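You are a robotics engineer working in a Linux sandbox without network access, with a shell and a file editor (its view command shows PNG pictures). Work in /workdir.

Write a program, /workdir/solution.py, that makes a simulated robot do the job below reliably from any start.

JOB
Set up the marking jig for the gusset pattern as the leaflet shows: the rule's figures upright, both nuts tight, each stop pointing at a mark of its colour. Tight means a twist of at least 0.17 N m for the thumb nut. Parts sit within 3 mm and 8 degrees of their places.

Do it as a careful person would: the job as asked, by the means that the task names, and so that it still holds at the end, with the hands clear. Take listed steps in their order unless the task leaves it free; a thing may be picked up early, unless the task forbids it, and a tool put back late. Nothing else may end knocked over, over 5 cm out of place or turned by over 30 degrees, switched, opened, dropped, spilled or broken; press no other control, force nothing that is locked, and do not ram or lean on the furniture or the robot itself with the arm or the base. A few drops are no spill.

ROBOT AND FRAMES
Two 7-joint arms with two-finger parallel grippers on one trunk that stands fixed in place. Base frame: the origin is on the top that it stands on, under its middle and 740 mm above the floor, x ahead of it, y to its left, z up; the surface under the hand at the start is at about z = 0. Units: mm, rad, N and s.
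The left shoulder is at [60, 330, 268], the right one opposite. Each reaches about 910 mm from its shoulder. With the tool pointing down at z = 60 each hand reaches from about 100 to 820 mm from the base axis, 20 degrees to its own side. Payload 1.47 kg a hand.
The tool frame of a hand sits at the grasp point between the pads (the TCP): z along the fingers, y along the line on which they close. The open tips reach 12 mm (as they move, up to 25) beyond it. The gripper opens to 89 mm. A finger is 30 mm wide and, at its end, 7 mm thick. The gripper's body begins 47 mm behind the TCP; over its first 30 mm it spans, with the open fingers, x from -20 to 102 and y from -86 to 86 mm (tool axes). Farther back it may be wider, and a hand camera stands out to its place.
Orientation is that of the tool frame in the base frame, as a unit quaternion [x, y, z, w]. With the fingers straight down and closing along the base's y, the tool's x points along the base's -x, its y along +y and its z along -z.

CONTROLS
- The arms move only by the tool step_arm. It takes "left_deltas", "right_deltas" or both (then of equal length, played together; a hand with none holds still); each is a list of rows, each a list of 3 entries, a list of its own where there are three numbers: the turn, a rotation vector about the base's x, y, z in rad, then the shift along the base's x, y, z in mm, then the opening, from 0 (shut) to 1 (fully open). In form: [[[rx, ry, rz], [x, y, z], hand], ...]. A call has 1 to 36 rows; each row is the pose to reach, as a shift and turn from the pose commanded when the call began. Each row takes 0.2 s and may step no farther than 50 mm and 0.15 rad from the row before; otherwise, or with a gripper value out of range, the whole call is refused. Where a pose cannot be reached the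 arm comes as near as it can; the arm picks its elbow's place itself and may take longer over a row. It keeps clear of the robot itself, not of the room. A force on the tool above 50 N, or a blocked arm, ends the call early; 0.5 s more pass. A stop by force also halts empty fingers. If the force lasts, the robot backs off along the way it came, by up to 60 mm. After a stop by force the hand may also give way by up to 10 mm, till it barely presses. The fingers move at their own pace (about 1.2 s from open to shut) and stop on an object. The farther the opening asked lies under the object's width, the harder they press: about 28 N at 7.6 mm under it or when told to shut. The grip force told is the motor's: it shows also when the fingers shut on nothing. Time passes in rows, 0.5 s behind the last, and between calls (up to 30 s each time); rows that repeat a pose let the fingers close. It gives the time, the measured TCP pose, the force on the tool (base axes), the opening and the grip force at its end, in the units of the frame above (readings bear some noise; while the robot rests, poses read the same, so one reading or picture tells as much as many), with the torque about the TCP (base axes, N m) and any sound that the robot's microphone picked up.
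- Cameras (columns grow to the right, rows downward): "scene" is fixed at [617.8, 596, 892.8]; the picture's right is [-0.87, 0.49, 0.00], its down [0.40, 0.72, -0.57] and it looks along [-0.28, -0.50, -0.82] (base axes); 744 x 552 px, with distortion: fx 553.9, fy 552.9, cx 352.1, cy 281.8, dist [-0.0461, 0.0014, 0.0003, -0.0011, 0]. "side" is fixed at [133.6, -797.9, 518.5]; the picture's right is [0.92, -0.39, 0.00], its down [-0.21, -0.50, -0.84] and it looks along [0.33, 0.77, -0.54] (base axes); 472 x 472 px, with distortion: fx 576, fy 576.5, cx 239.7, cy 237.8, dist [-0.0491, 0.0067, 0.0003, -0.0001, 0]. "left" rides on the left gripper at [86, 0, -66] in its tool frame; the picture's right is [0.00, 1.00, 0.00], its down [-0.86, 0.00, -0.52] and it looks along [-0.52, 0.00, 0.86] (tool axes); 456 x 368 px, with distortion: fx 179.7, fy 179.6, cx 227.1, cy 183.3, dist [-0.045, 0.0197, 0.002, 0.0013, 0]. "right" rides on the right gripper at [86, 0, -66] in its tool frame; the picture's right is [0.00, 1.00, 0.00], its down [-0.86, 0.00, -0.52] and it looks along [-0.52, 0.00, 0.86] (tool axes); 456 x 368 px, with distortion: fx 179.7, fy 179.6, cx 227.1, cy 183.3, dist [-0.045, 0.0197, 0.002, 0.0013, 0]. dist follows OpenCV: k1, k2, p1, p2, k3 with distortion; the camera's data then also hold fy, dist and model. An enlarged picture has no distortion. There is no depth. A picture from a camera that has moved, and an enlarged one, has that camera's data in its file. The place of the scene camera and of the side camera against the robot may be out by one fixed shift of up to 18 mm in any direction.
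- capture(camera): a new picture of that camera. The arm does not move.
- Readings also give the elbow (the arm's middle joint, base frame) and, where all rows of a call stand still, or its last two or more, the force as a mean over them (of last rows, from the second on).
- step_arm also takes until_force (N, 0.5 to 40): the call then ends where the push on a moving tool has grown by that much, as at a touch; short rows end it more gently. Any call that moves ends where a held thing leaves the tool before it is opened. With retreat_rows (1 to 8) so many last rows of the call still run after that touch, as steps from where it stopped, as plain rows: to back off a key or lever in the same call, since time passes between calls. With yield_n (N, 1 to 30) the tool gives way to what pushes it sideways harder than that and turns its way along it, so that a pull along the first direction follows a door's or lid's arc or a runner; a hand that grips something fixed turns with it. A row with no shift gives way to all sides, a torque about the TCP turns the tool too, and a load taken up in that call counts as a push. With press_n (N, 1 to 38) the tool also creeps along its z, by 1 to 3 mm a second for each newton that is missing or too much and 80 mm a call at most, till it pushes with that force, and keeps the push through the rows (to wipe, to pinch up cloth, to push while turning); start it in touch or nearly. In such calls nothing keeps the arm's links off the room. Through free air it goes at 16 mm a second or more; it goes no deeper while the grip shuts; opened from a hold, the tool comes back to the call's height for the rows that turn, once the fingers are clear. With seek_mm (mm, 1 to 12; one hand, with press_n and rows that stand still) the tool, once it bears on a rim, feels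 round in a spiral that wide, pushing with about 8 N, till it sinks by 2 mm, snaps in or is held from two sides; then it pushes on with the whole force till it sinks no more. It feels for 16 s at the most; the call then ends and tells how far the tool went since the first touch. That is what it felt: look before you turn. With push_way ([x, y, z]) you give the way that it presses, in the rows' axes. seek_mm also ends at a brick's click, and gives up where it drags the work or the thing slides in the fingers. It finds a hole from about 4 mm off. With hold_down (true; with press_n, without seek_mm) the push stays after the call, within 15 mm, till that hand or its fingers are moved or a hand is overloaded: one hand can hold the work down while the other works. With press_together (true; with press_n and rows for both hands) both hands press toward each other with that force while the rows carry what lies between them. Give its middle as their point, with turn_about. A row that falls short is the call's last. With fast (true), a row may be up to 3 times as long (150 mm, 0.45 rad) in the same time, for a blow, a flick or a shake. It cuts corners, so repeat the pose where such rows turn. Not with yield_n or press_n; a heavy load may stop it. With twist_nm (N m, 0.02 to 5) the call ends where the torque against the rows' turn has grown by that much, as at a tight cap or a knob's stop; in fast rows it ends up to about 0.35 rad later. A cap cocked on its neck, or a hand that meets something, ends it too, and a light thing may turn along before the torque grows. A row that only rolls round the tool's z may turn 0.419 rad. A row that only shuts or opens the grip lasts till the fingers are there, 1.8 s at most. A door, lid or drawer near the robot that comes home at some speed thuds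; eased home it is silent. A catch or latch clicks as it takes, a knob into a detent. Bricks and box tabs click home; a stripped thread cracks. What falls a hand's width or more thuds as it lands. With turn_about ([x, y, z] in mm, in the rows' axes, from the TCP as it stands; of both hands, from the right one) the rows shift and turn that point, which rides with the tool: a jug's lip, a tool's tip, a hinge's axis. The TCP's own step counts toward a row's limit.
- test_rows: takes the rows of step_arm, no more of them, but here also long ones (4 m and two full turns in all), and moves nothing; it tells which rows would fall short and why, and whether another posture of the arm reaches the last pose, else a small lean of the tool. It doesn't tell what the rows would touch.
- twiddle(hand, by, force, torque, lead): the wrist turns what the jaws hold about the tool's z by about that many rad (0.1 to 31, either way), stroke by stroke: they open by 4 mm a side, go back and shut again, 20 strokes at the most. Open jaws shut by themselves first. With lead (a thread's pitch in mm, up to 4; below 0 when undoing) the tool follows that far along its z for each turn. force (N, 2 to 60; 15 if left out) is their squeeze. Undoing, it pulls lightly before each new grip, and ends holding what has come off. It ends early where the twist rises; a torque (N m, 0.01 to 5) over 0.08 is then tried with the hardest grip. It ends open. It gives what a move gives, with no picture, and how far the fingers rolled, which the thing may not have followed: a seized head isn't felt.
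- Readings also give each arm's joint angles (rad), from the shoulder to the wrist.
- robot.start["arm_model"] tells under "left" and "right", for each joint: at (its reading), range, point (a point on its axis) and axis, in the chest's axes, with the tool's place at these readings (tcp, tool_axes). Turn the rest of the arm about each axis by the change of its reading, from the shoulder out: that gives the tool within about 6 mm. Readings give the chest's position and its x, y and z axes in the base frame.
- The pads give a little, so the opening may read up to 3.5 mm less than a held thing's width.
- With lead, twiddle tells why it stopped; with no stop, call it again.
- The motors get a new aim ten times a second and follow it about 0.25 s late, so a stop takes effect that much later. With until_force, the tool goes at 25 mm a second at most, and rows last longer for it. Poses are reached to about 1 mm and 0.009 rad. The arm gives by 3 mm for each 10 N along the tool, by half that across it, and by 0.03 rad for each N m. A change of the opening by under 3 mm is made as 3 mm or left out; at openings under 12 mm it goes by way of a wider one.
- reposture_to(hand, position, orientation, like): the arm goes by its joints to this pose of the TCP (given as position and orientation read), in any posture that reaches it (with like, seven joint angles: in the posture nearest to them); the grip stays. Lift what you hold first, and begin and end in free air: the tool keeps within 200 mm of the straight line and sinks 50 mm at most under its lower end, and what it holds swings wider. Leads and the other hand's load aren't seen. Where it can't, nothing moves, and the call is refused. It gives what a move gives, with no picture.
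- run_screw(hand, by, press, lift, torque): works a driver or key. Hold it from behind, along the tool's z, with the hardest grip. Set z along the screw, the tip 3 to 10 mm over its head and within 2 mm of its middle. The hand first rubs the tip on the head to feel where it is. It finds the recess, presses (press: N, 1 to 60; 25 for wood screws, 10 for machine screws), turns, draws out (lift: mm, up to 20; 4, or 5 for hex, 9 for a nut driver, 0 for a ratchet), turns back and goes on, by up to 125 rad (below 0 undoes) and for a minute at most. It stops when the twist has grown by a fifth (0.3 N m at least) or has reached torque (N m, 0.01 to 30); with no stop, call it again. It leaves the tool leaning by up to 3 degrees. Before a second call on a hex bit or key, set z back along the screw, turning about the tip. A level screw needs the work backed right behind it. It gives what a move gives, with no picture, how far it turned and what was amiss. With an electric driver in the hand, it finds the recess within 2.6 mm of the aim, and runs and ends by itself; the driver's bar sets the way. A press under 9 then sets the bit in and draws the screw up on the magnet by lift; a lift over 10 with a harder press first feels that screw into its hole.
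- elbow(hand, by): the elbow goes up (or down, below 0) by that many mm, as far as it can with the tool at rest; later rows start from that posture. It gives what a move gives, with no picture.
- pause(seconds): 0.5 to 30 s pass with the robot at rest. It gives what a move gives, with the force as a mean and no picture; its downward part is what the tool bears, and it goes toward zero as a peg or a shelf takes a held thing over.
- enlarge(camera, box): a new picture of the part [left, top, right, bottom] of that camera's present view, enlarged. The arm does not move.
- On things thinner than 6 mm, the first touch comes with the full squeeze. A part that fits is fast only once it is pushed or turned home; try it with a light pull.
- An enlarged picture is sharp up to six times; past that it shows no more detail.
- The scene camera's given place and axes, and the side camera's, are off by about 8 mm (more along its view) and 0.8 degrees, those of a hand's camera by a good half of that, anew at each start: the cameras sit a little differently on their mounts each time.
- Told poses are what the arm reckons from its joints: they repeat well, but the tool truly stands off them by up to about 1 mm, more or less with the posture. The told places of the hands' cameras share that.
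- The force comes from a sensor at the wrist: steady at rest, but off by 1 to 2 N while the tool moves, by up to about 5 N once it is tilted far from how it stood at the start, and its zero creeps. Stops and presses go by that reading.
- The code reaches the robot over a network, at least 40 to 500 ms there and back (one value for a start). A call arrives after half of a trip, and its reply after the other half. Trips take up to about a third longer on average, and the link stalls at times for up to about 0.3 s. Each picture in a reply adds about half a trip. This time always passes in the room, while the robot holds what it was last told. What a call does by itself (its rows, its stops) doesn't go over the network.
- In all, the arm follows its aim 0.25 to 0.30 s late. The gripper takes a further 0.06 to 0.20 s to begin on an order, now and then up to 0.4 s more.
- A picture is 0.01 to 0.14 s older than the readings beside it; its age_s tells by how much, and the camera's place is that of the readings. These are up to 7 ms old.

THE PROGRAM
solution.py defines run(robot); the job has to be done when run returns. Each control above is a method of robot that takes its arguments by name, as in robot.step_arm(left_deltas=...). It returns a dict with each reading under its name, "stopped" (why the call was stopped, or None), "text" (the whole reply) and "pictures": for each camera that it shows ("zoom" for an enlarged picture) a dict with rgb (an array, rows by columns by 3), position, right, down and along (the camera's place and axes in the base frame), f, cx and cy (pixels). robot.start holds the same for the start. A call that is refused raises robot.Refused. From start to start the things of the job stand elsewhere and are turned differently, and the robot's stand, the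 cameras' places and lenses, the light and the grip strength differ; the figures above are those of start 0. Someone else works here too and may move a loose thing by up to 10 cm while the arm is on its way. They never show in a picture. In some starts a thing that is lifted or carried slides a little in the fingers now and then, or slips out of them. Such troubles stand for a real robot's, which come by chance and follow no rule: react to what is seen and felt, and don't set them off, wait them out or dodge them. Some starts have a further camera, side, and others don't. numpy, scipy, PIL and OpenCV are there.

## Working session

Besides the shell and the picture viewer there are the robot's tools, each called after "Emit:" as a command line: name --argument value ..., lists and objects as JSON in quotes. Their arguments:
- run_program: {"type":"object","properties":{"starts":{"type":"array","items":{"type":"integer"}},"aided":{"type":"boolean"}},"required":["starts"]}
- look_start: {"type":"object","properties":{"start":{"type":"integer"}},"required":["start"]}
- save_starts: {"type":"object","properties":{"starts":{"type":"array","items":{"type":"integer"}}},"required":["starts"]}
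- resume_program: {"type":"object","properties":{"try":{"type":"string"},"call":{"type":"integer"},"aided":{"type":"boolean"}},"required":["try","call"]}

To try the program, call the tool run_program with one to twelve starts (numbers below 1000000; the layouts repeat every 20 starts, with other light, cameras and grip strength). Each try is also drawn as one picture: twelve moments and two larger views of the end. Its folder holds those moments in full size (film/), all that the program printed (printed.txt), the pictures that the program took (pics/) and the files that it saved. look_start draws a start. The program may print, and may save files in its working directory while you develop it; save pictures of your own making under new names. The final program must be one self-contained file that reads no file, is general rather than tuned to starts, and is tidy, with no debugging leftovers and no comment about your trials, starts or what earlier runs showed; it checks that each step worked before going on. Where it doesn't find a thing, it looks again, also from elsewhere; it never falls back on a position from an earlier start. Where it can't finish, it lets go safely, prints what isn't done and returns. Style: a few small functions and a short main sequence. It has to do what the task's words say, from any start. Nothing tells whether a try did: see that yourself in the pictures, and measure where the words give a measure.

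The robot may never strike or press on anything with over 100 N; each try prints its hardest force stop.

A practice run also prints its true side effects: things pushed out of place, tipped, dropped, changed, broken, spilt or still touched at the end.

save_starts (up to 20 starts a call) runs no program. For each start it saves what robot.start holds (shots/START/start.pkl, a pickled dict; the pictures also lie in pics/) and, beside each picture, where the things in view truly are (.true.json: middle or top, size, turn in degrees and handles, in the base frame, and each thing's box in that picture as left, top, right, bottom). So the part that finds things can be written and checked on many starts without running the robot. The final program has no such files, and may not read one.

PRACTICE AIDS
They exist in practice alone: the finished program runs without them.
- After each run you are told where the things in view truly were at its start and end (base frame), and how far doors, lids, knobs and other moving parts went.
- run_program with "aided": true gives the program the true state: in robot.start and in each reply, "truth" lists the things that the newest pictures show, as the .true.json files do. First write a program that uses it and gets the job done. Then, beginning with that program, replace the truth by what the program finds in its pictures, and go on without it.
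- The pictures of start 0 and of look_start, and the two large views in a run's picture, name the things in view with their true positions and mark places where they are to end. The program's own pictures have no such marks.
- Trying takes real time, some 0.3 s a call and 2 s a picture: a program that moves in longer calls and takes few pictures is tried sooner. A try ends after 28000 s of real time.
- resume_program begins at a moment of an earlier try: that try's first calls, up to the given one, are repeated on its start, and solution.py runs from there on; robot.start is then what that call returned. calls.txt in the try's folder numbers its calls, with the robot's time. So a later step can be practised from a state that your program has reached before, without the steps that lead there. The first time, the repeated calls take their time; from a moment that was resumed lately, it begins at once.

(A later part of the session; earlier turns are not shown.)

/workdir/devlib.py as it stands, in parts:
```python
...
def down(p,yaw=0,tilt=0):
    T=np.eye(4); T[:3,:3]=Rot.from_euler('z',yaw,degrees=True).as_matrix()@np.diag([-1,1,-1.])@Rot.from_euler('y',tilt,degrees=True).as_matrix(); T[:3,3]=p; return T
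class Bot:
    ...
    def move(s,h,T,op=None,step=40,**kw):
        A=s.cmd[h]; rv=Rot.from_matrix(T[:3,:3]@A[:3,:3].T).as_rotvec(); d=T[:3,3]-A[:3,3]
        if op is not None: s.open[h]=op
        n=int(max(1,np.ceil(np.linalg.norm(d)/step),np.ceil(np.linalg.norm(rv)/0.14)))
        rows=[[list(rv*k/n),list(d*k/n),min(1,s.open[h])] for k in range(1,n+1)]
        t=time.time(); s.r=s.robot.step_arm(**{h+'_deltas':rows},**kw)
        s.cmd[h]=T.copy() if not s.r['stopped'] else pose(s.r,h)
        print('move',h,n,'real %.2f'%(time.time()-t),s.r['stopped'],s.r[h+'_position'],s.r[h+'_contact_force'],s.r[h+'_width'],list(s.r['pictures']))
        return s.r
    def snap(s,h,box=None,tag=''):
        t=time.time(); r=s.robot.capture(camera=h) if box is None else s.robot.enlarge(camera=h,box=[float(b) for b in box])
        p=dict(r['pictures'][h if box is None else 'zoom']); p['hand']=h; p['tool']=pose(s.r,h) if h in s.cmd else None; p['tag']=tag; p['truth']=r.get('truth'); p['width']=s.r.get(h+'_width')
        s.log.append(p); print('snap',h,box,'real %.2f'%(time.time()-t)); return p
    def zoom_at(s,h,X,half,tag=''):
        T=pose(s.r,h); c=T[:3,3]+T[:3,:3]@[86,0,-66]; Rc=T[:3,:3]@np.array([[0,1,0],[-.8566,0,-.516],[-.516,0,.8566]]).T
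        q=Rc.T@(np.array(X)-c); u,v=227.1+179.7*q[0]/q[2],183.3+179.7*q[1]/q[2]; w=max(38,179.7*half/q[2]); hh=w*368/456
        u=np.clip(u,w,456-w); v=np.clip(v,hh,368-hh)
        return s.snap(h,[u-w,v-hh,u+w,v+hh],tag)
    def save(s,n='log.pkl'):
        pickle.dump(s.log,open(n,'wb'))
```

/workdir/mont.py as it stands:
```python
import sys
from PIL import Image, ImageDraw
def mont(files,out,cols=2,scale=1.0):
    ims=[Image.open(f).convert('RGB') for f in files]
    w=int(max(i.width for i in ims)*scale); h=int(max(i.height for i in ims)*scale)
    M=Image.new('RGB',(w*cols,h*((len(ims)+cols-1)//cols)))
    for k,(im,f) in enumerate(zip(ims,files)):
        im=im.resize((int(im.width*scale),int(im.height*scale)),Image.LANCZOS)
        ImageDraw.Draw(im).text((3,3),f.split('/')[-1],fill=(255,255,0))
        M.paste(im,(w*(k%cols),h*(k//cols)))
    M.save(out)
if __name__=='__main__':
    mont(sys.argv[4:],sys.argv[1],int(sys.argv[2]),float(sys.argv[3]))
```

```bash
cd /workdir; d=runs/004_start0/pics; python3 mont.py /tmp/m.png 3 1.3 $d/002_left.png $d/006_left.png $d/007_zoom.png $d/010_zoom.png $d/012_zoom.png $d/014_zoom.png; cat $d/007_zoom.json; cat $d/006_left.json; python3 -c "
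import cv2,scipy,numpy;print(cv2.__version__,scipy.__version__,numpy.__version__)"; which gcc cc g++; pip list 2>/dev/null | head -50
```

```text
{"position": [313.1, 131.1, 185.5], "right": [-0.0006, 1.0, 0.0011], "down": [0.8563, -0.0001, 0.5164], "along": [0.5165, 0.0012, -0.8563], "f": 716.8, "cx": 77.8, "cy": 239.6, "age_s": 0.032}{"position": [313.1, 131.1, 185.4], "right": [-0.0008, 1.0, 0.0014], "down": [0.8564, -0.0001, 0.5162], "along": [0.5162, 0.0016, -0.8564], "f": 179.7, "cx": 227.1, "cy": 183.3, "fy": 179.6, "dist": [-0.045, 0.0197, 0.002, 0.0013, 0], "model": "radial", "age_s": 0.048}4.12.0 1.16.1 2.3.5which: no gcc in (/usr/local/sbin:/usr/local/bin:/usr/sbin:/usr/bin:/sbin:/bin)
which: no cc in (/usr/local/sbin:/usr/local/bin:/usr/sbin:/usr/bin:/sbin:/bin)
which: no g++ in (/usr/local/sbin:/usr/local/bin:/usr/sbin:/usr/bin:/sbin:/bin)
```

View /tmp/m.png

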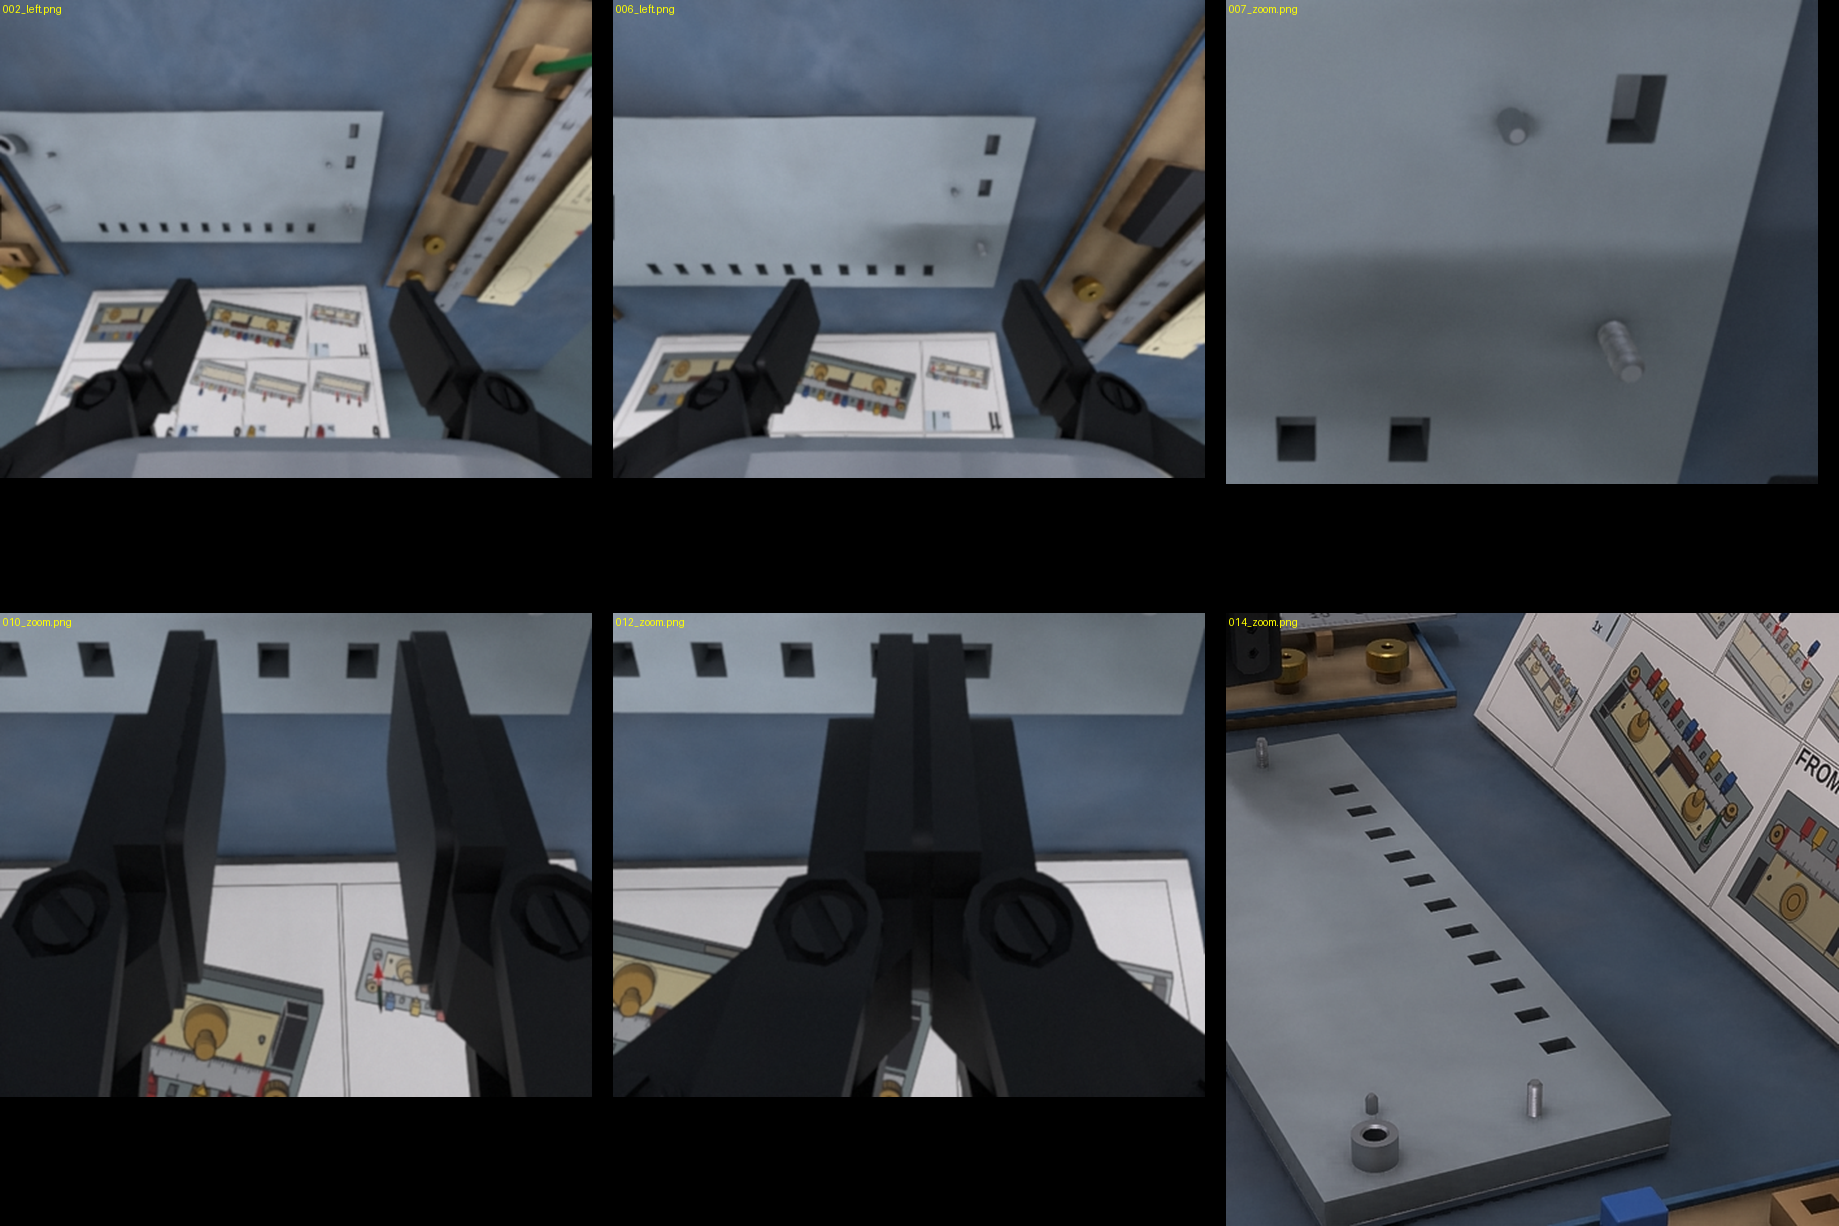

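```bash
cd /workdir; sed -i "s/,list(s.r\['pictures'\]))/)/; s/print('snap',h,box,'real %.2f'%(time.time()-t)); //" devlib.py; cat devlib.py > solution.py; cat >> solution.py <<'EOF'
def look(b,h,X,dist,yaw,tilt=0):
    T=down([0,0,0],yaw,tilt); R=T[:3,:3]
    d=R@np.array([-.25,0,.968])
    cam=np.array(X)-dist*d
    T[:3,3]=cam-R@[86,0,-66]
    b.move(h,T)
def run(robot):
    b=Bot(robot)
    b.move('right',down([350,-330,250]))
    for yaw in (0,-70,-140):
        for X in ([400,150,15],[400,20,15],[400,-110,15]):
            look(b,'left',X,210,yaw)
            b.zoom_at('left',X,110,'jig')
            if X[1]==150:
                b.zoom_at('left',[410,185,25],45,'stud'); b.zoom_at('left',[360,180,15],45,'sock')
            if X[1]==-110:
                b.zoom_at('left',[410,-145,25],45,'stud2'); b.zoom_at('left',[360,-140,15],45,'cup')
        b.move('left',down([380,100,220],yaw))
    b.move('left',down([380,200,220],-70))
    b.move('left',down([380,300,220],0))
    for yaw in (0,-90):
        for tag,X,half in (('nut',[490,298,20],45),('fence',[385,315,24],45),('pen',[296,328,61],70),('rule0',[260,395,24],50),('rule1',[570,347,24],50),('pat0',[310,466,23],70),('pat1',[425,448,23],70),('pat2',[540,430,23],70)):
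            look(b,'left',X,230,yaw); b.zoom_at('left',X,half,tag)
    b.move('left',down([350,330,250],0))
    for yaw,tilt in ((0,0),(-90,0),(0,30)):
        for tag,X,half in (('sq',[253,-263,17],55),('w',[347,-285,25],35),('lying',[441,-369,15],30),('stand',[519,-257,23],30),('rack',[450,-290,20],110)):
            look(b,'right',X,190,yaw,-tilt); b.zoom_at('right',X,half,tag)
    b.save()
EOF
```

```text
(no output)
```

Emit:
run_program --starts '[0]'

```text
start 0: the program ran to its end; ended at 126 s after 99 calls; force stops 0; side effects: none; picture: runs/005_start0/film.png
truly, at the start (base frame, mm): marking jig middle [400.0, 20.0, 18.0], turned -90.0 degrees; gusset pattern middle [425.0, 448.0, 22.0], turned -9.0 degrees; inch rule middle [414.0, 371.0, 23.0], turned -9.0 degrees; end fence middle [385.0, 315.0, 24.0], turned -99.0 degrees; short pencil middle [296.0, 328.0, 61.0], turned -99.0 degrees; try square middle [253.0, -263.0, 17.0], turned -127.0 degrees; brass weight middle [250.0, -348.0, 25.0], turned -103.0 degrees; brass weight middle [347.0, -285.0, 25.0], turned -66.0 degrees; red notch stop middle [413.0, -289.0, 25.0], turned -93.0 degrees; yellow notch stop middle [519.0, -257.0, 23.0], turned -72.0 degrees; red notch stop middle [514.0, -400.0, 21.0], turned 177.0 degrees; blue notch stop middle [416.0, -239.0, 25.0], turned -93.0 degrees; red notch stop middle [489.0, -293.0, 25.0], turned -93.0 degrees; yellow notch stop middle [441.0, -369.0, 15.0], turned 145.0 degrees; blue notch stop middle [524.0, -343.0, 23.0], turned 143.0 degrees; thumb nut middle [474.0, 301.0, 20.0], turned -99.0 degrees
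truly, at the end (base frame, mm): marking jig middle [400.0, 20.0, 18.0], turned -90.0 degrees; gusset pattern middle [425.0, 448.0, 22.0], turned -9.0 degrees; inch rule middle [414.0, 371.0, 23.0], turned -9.0 degrees; end fence middle [385.0, 315.0, 24.0], turned -99.0 degrees; short pencil middle [296.0, 327.0, 61.0], turned -99.0 degrees; try square middle [253.0, -263.0, 17.0], turned -127.0 degrees; brass weight middle [250.0, -348.0, 25.0], turned -103.0 degrees; brass weight middle [347.0, -285.0, 25.0], turned -66.0 degrees; red notch stop middle [413.0, -289.0, 25.0], turned -93.0 degrees; yellow notch stop middle [519.0, -257.0, 23.0], turned -72.0 degrees; red notch stop middle [514.0, -400.0, 21.0], turned 177.0 degrees; blue notch stop middle [416.0, -239.0, 25.0], turned -93.0 degrees; red notch stop middle [489.0, -293.0, 25.0], turned -93.0 degrees; yellow notch stop middle [441.0, -369.0, 15.0], turned 145.0 degrees; blue notch stop middle [524.0, -343.0, 23.0], turned 143.0 degrees; thumb nut middle [474.0, 301.0, 20.0], turned -99.0 degrees
l 2.16 None [383.1, 118.0, 267.4] [-0.1, -0.1, 0.1] 88.8
move left 9 real 1.80 None [383.0, 218.0, 267.5] [-0.2, -0.1, 0.2] 88.8
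move left 9 real 2.05 None [382.4, 318.3, 267.6] [0.0, 0.0, 0.0] 88.8
move left 4 real 1.23 None [521.5, 316.5, 224.3] [-0.1, 0.2, 0.3] 88.8
move left 3 real 1.22 None [415.7, 333.3, 228.0] [0.0, 0.2, 0.1] 88.8
move left 3 real 1.31 None [327.1, 345.9, 265.5] [0.1, 0.2, 0.0] 88.8
move left 3 real 1.73 None [292.4, 413.6, 228.7] [0.1, 0.0, 0.1] 88.8
move left 8 real 2.53 None [600.8, 366.4, 228.2] [-0.2, 0.1, 0.3] 88.8
move left 8 real 2.36 None [342.0, 484.7, 227.2] [0.0, -0.1, 0.2] 88.8
move left 3 real 1.66 None [455.7, 467.1, 227.4] [-0.3, -0.3, 0.0] 88.8
move left 3 real 1.38 None [570.8, 449.2, 227.5] [0.3, 0.0, 0.2] 88.8
move left 12 real 2.81 None [493.0, 288.4, 224.2] [0.1, 0.1, 0.1] 88.8
move left 3 real 1.27 None [387.7, 306.3, 227.8] [-0.1, 0.0, 0.3] 88.8
move left 3 real 1.21 None [298.8, 318.4, 264.8] [0.2, 0.0, 0.3] 88.8
move left 3 real 1.07 None [262.7, 386.0, 228.2] [0.2, 0.1, 0.2] 88.8
move left 8 real 2.07 None [572.5, 337.4, 227.7] [0.0, 0.0, 0.2] 88.8
move left 8 real 2.16 None [312.2, 456.6, 227.1] [0.0, -0.1, 0.1] 88.8
move left 3 real 1.19 None [428.0, 438.6, 227.1] [0.1, 0.2, -0.1] 88.8
move left 3 real 1.09 None [465.6, 432.5, 225.7] [-0.2, 0.1, 0.1] 88.8
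move left 12 real 2.49 None [275.3, 361.3, 296.0] [-0.1, 0.2, 0.4] 88.8
move right 4 real 1.38 None [291.6, -262.6, 135.1] [-0.2, 0.1, -0.1] 88.8
move right 3 real 1.20 None [386.1, -285.4, 143.0] [-0.1, 0.5, 0.4] 88.8
move right 4 real 1.25 None [479.7, -369.7, 133.1] [0.4, 0.2, 0.1] 88.8
move right 4 real 1.62 None [557.7, -258.5, 141.6] [0.2, 0.2, -0.2] 88.8
move right 2 real 1.49 None [489.8, -289.8, 138.0] [0.0, 0.3, -0.1] 88.8
move right 12 real 2.25 None [254.1, -301.9, 134.9] [0.2, 0.1, -0.1] 88.8
move right 3 real 1.59 None [346.7, -322.9, 143.1] [0.1, 0.4, -0.2] 88.8
move right 4 real 1.32 None [440.7, -408.3, 133.0] [-0.1, 0.3, -0.3] 88.8
move right 4 real 1.36 None [519.1, -295.1, 141.5] [0.4, -0.2, 0.3] 88.8
move right 2 real 1.65 None [450.4, -328.0, 138.1] [-0.1, 0.0, -0.5] 88.8
move right 12 real 2.71 None [280.4, -277.7, 138.7] [0.2, 0.0, -0.4] 88.8
move right 3 real 1.56 None [373.8, -300.6, 146.7] [0.0, 0.4, -0.5] 88.8
move right 4 real 1.23 None [467.4, -385.0, 136.3] [0.0, 0.1, -0.5] 88.8
move right 4 real 1.78 None [544.6, -273.3, 144.4] [0.1, 0.1, -0.5] 88.8
move right 2 real 1.53 None [476.7, -305.7, 141.6] [0.1, 0.2, -0.4] 88.8
```

```bash
cd /workdir; d=$(ls -d runs/* | tail -1); grep -v None $d/printed.txt | cut -c1-200; cat > show.py <<'EOF'
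import pickle,sys
from PIL import Image, ImageDraw
def show(L,idx,out,cols=4,scale=1.0):
    w=int(max(L[i]['rgb'].shape[1] for i in idx)*scale); h=int(max(L[i]['rgb'].shape[0] for i in idx)*scale)
    M=Image.new('RGB',(w*cols,h*((len(idx)+cols-1)//cols)))
    for k,i in enumerate(idx):
        im=Image.fromarray(L[i]['rgb']); im=im.resize((int(im.width*scale),int(im.height*scale)),Image.LANCZOS)
        ImageDraw.Draw(im).text((3,3),f"{i} {L[i].get('tag','')}",fill=(255,255,0)); M.paste(im,(w*(k%cols),h*(k//cols)))
    M.save(out)
if __name__=='__main__':
    L=pickle.load(open(sys.argv[1],'rb')); show(L,eval(sys.argv[2]),'/tmp/m.png',int(sys.argv[3]),float(sys.argv[4]))
EOF
python3 show.py $d/log.pkl "range(21,37)" 4 1.0
```

```text
(no output)
```

View /tmp/m.png

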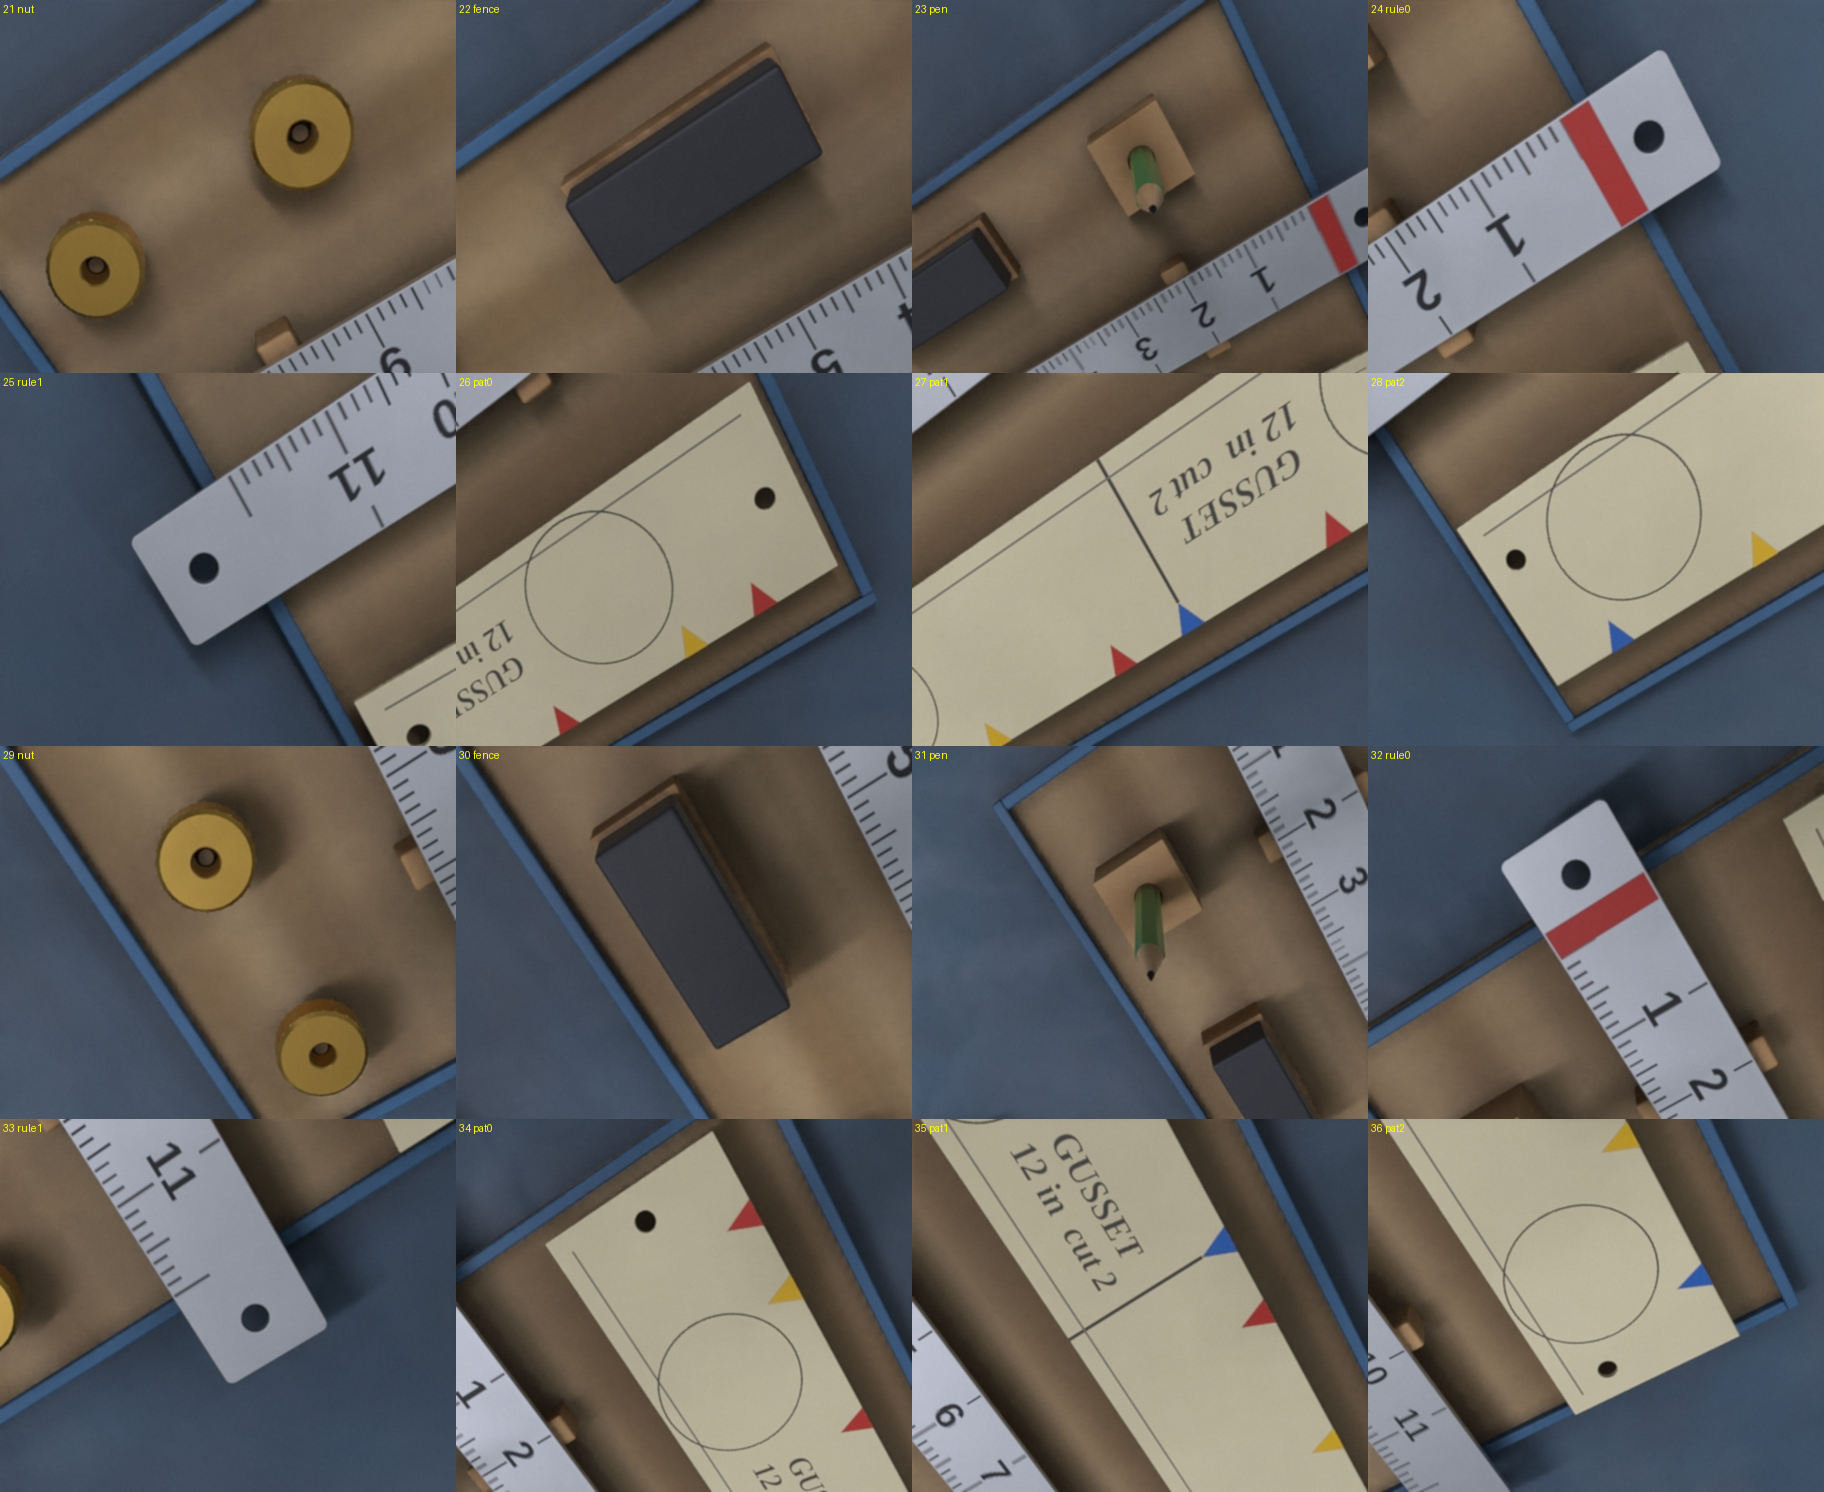

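```bash
cd /workdir; d=runs/005_start0; python3 show.py $d/log.pkl "[37,38,39,40,41,42,43,44,45,47,48,49,50,1,2,5]" 4 1.0
```

```text
(no output)
```

View /tmp/m.png

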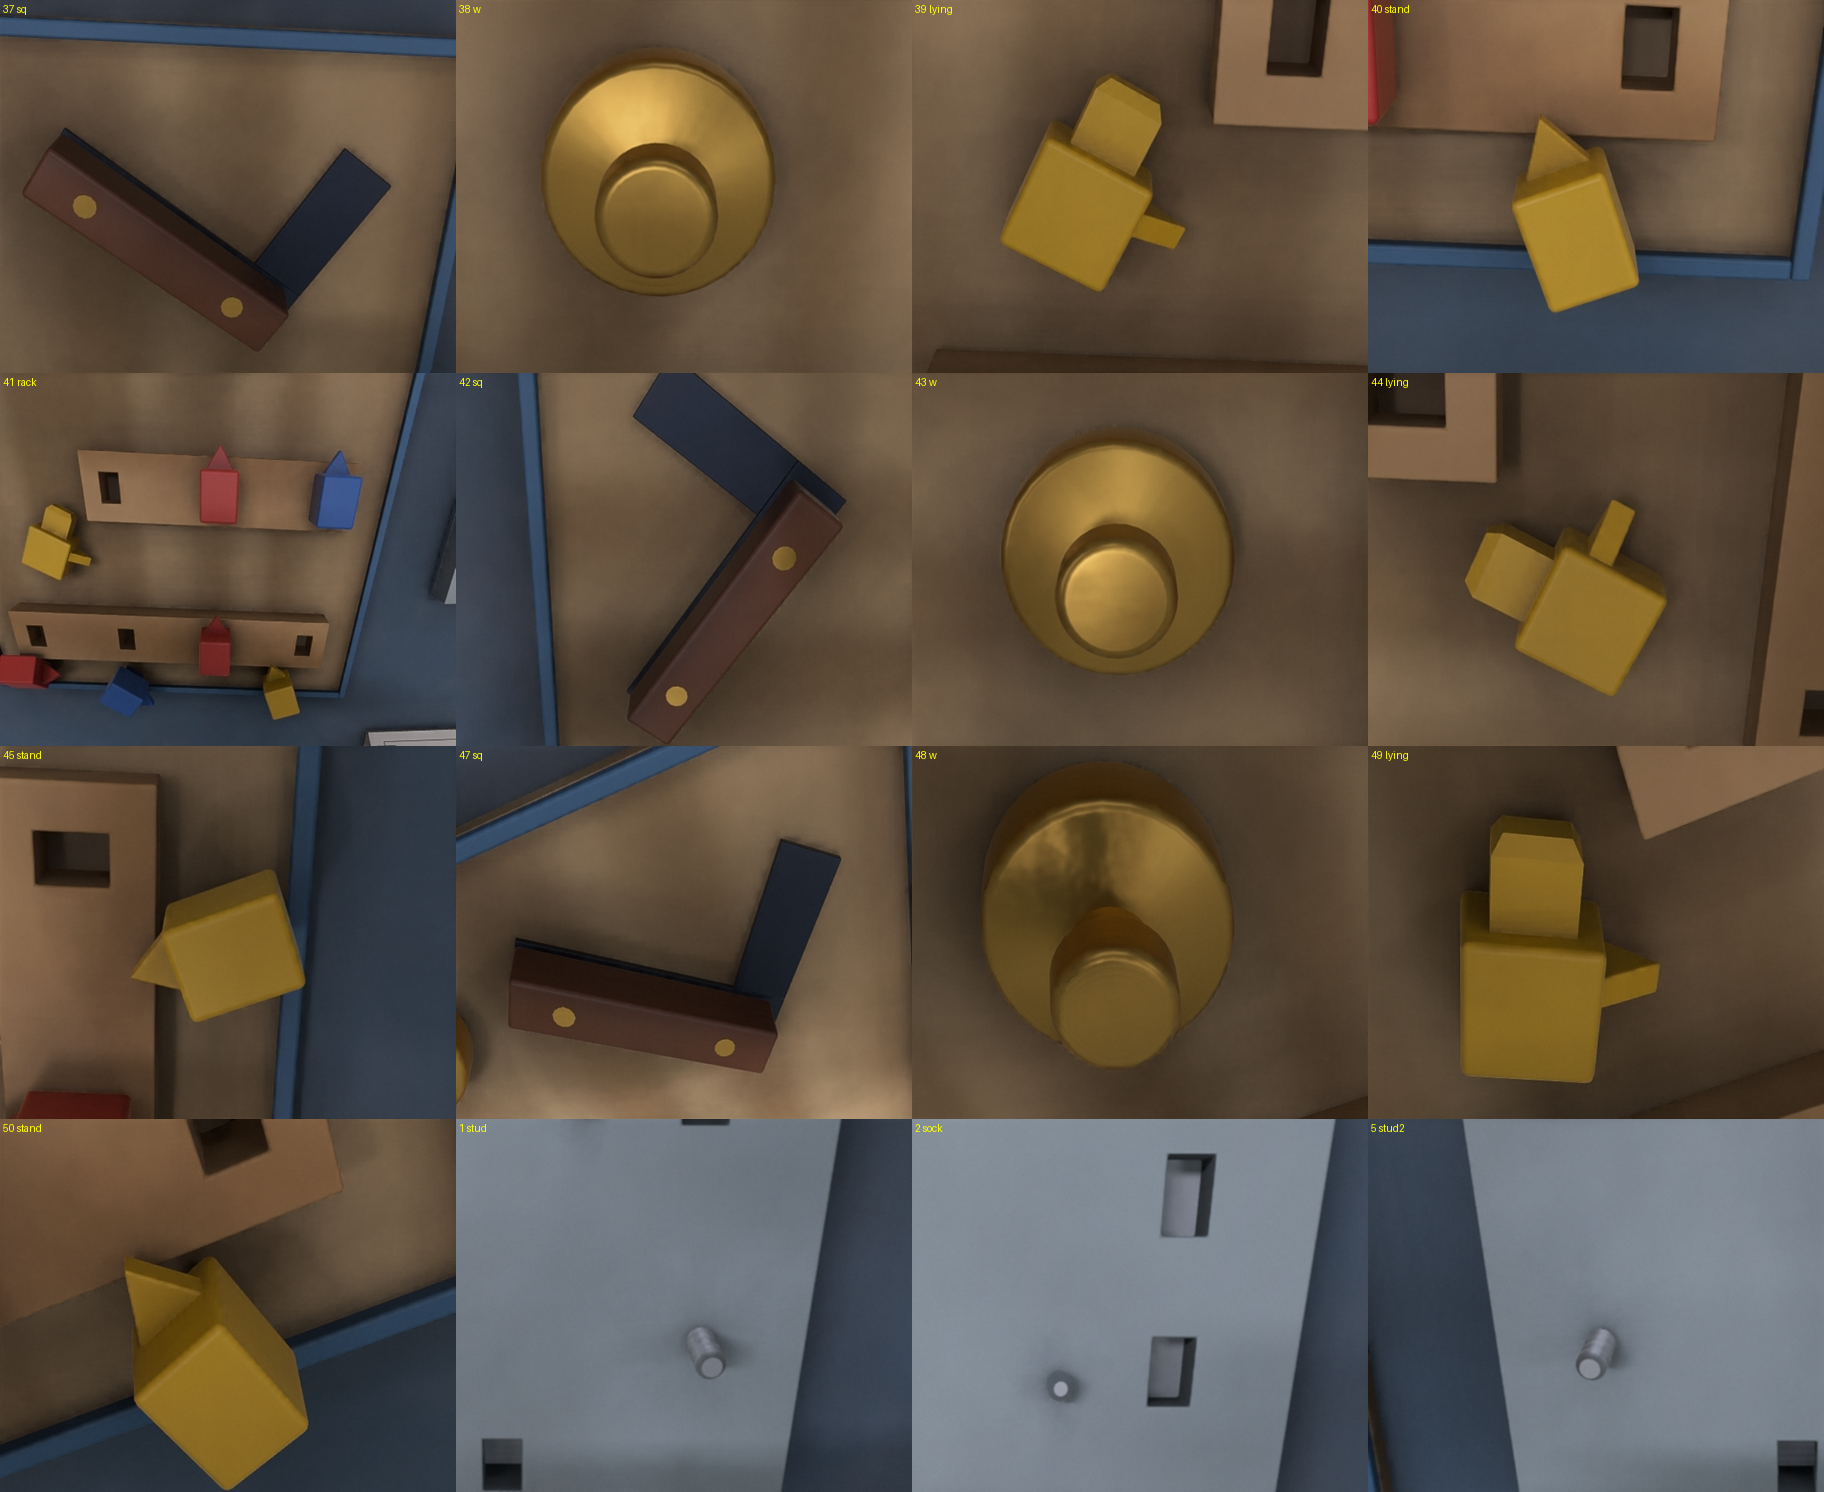

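```bash
cd /workdir; cat > /tmp/a.py <<'EOF'
import pickle, numpy as np, cv2
from scipy.spatial.transform import Rotation as Rot
L=pickle.load(open('runs/005_start0/log.pkl','rb'))
for h in ('left','right'):
    M=[]
    for p in L:
        if p['hand']!=h: continue
        C=np.eye(4); C[:3,:3]=np.c_[p['right'],p['down'],p['along']]; C[:3,3]=p['position']
        M.append(np.linalg.inv(p['tool'])@C)
    M=np.array(M); print(h,M.mean(0).round(4),M.std(0).round(4),sep='\n')
def ortho(p,z,x0,x1,y0,y1,s):
    # picture: right = -y base, up = +x base
    Y,X=np.meshgrid(np.arange(y1,y0,-1/s),np.arange(x1,x0,-1/s))
    P=np.stack([X,Y,np.full_like(X,z)],-1)-p['position']
    u=p['cx']+p['f']*(P@p['right'])/(P@p['along']); v=p['cy']+p['f']*(P@p['down'])/(P@p['along'])
    return cv2.remap(p['rgb'],u.astype('f4'),v.astype('f4'),cv2.INTER_LINEAR)
rows=[]
for g in ([0,3,4],[7,10,11],[14,17,18]):
    ims=[ortho(L[i],16,315,485,-185,225,3) for i in g]
    rows.append(np.max(ims,0))
cv2.imwrite('/tmp/m.png',np.vstack(rows)[...,::-1])
EOF
python3 /tmp/a.py
```

```text
left
[[ 3.00000e-04 -8.56900e-01 -5.15400e-01  8.68171e+01]
 [ 1.00000e+00  0.00000e+00  5.00000e-04  5.10100e-01]
 [-4.00000e-04 -5.15400e-01  8.56900e-01 -6.58758e+01]
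 [ 0.00000e+00  0.00000e+00  0.00000e+00  1.00000e+00]]
[[6.000e-04 1.400e-03 2.400e-03 6.358e-01]
 [0.000e+00 1.100e-03 1.800e-03 5.194e-01]
 [2.000e-03 2.400e-03 1.400e-03 2.474e-01]
 [0.000e+00 0.000e+00 0.000e+00 0.000e+00]]
right
[[ 4.00000e-04 -8.56700e-01 -5.15800e-01  8.66575e+01]
 [ 1.00000e+00  2.00000e-04  5.00000e-04 -1.03100e-01]
 [-2.00000e-04 -5.15800e-01  8.56700e-01 -6.69995e+01]
 [ 0.00000e+00  0.00000e+00  0.00000e+00  1.00000e+00]]
[[0.0014 0.001  0.0016 0.4202]
 [0.     0.0017 0.0018 0.4317]
 [0.002  0.0016 0.001  0.2049]
 [0.     0.     0.     0.    ]]
```

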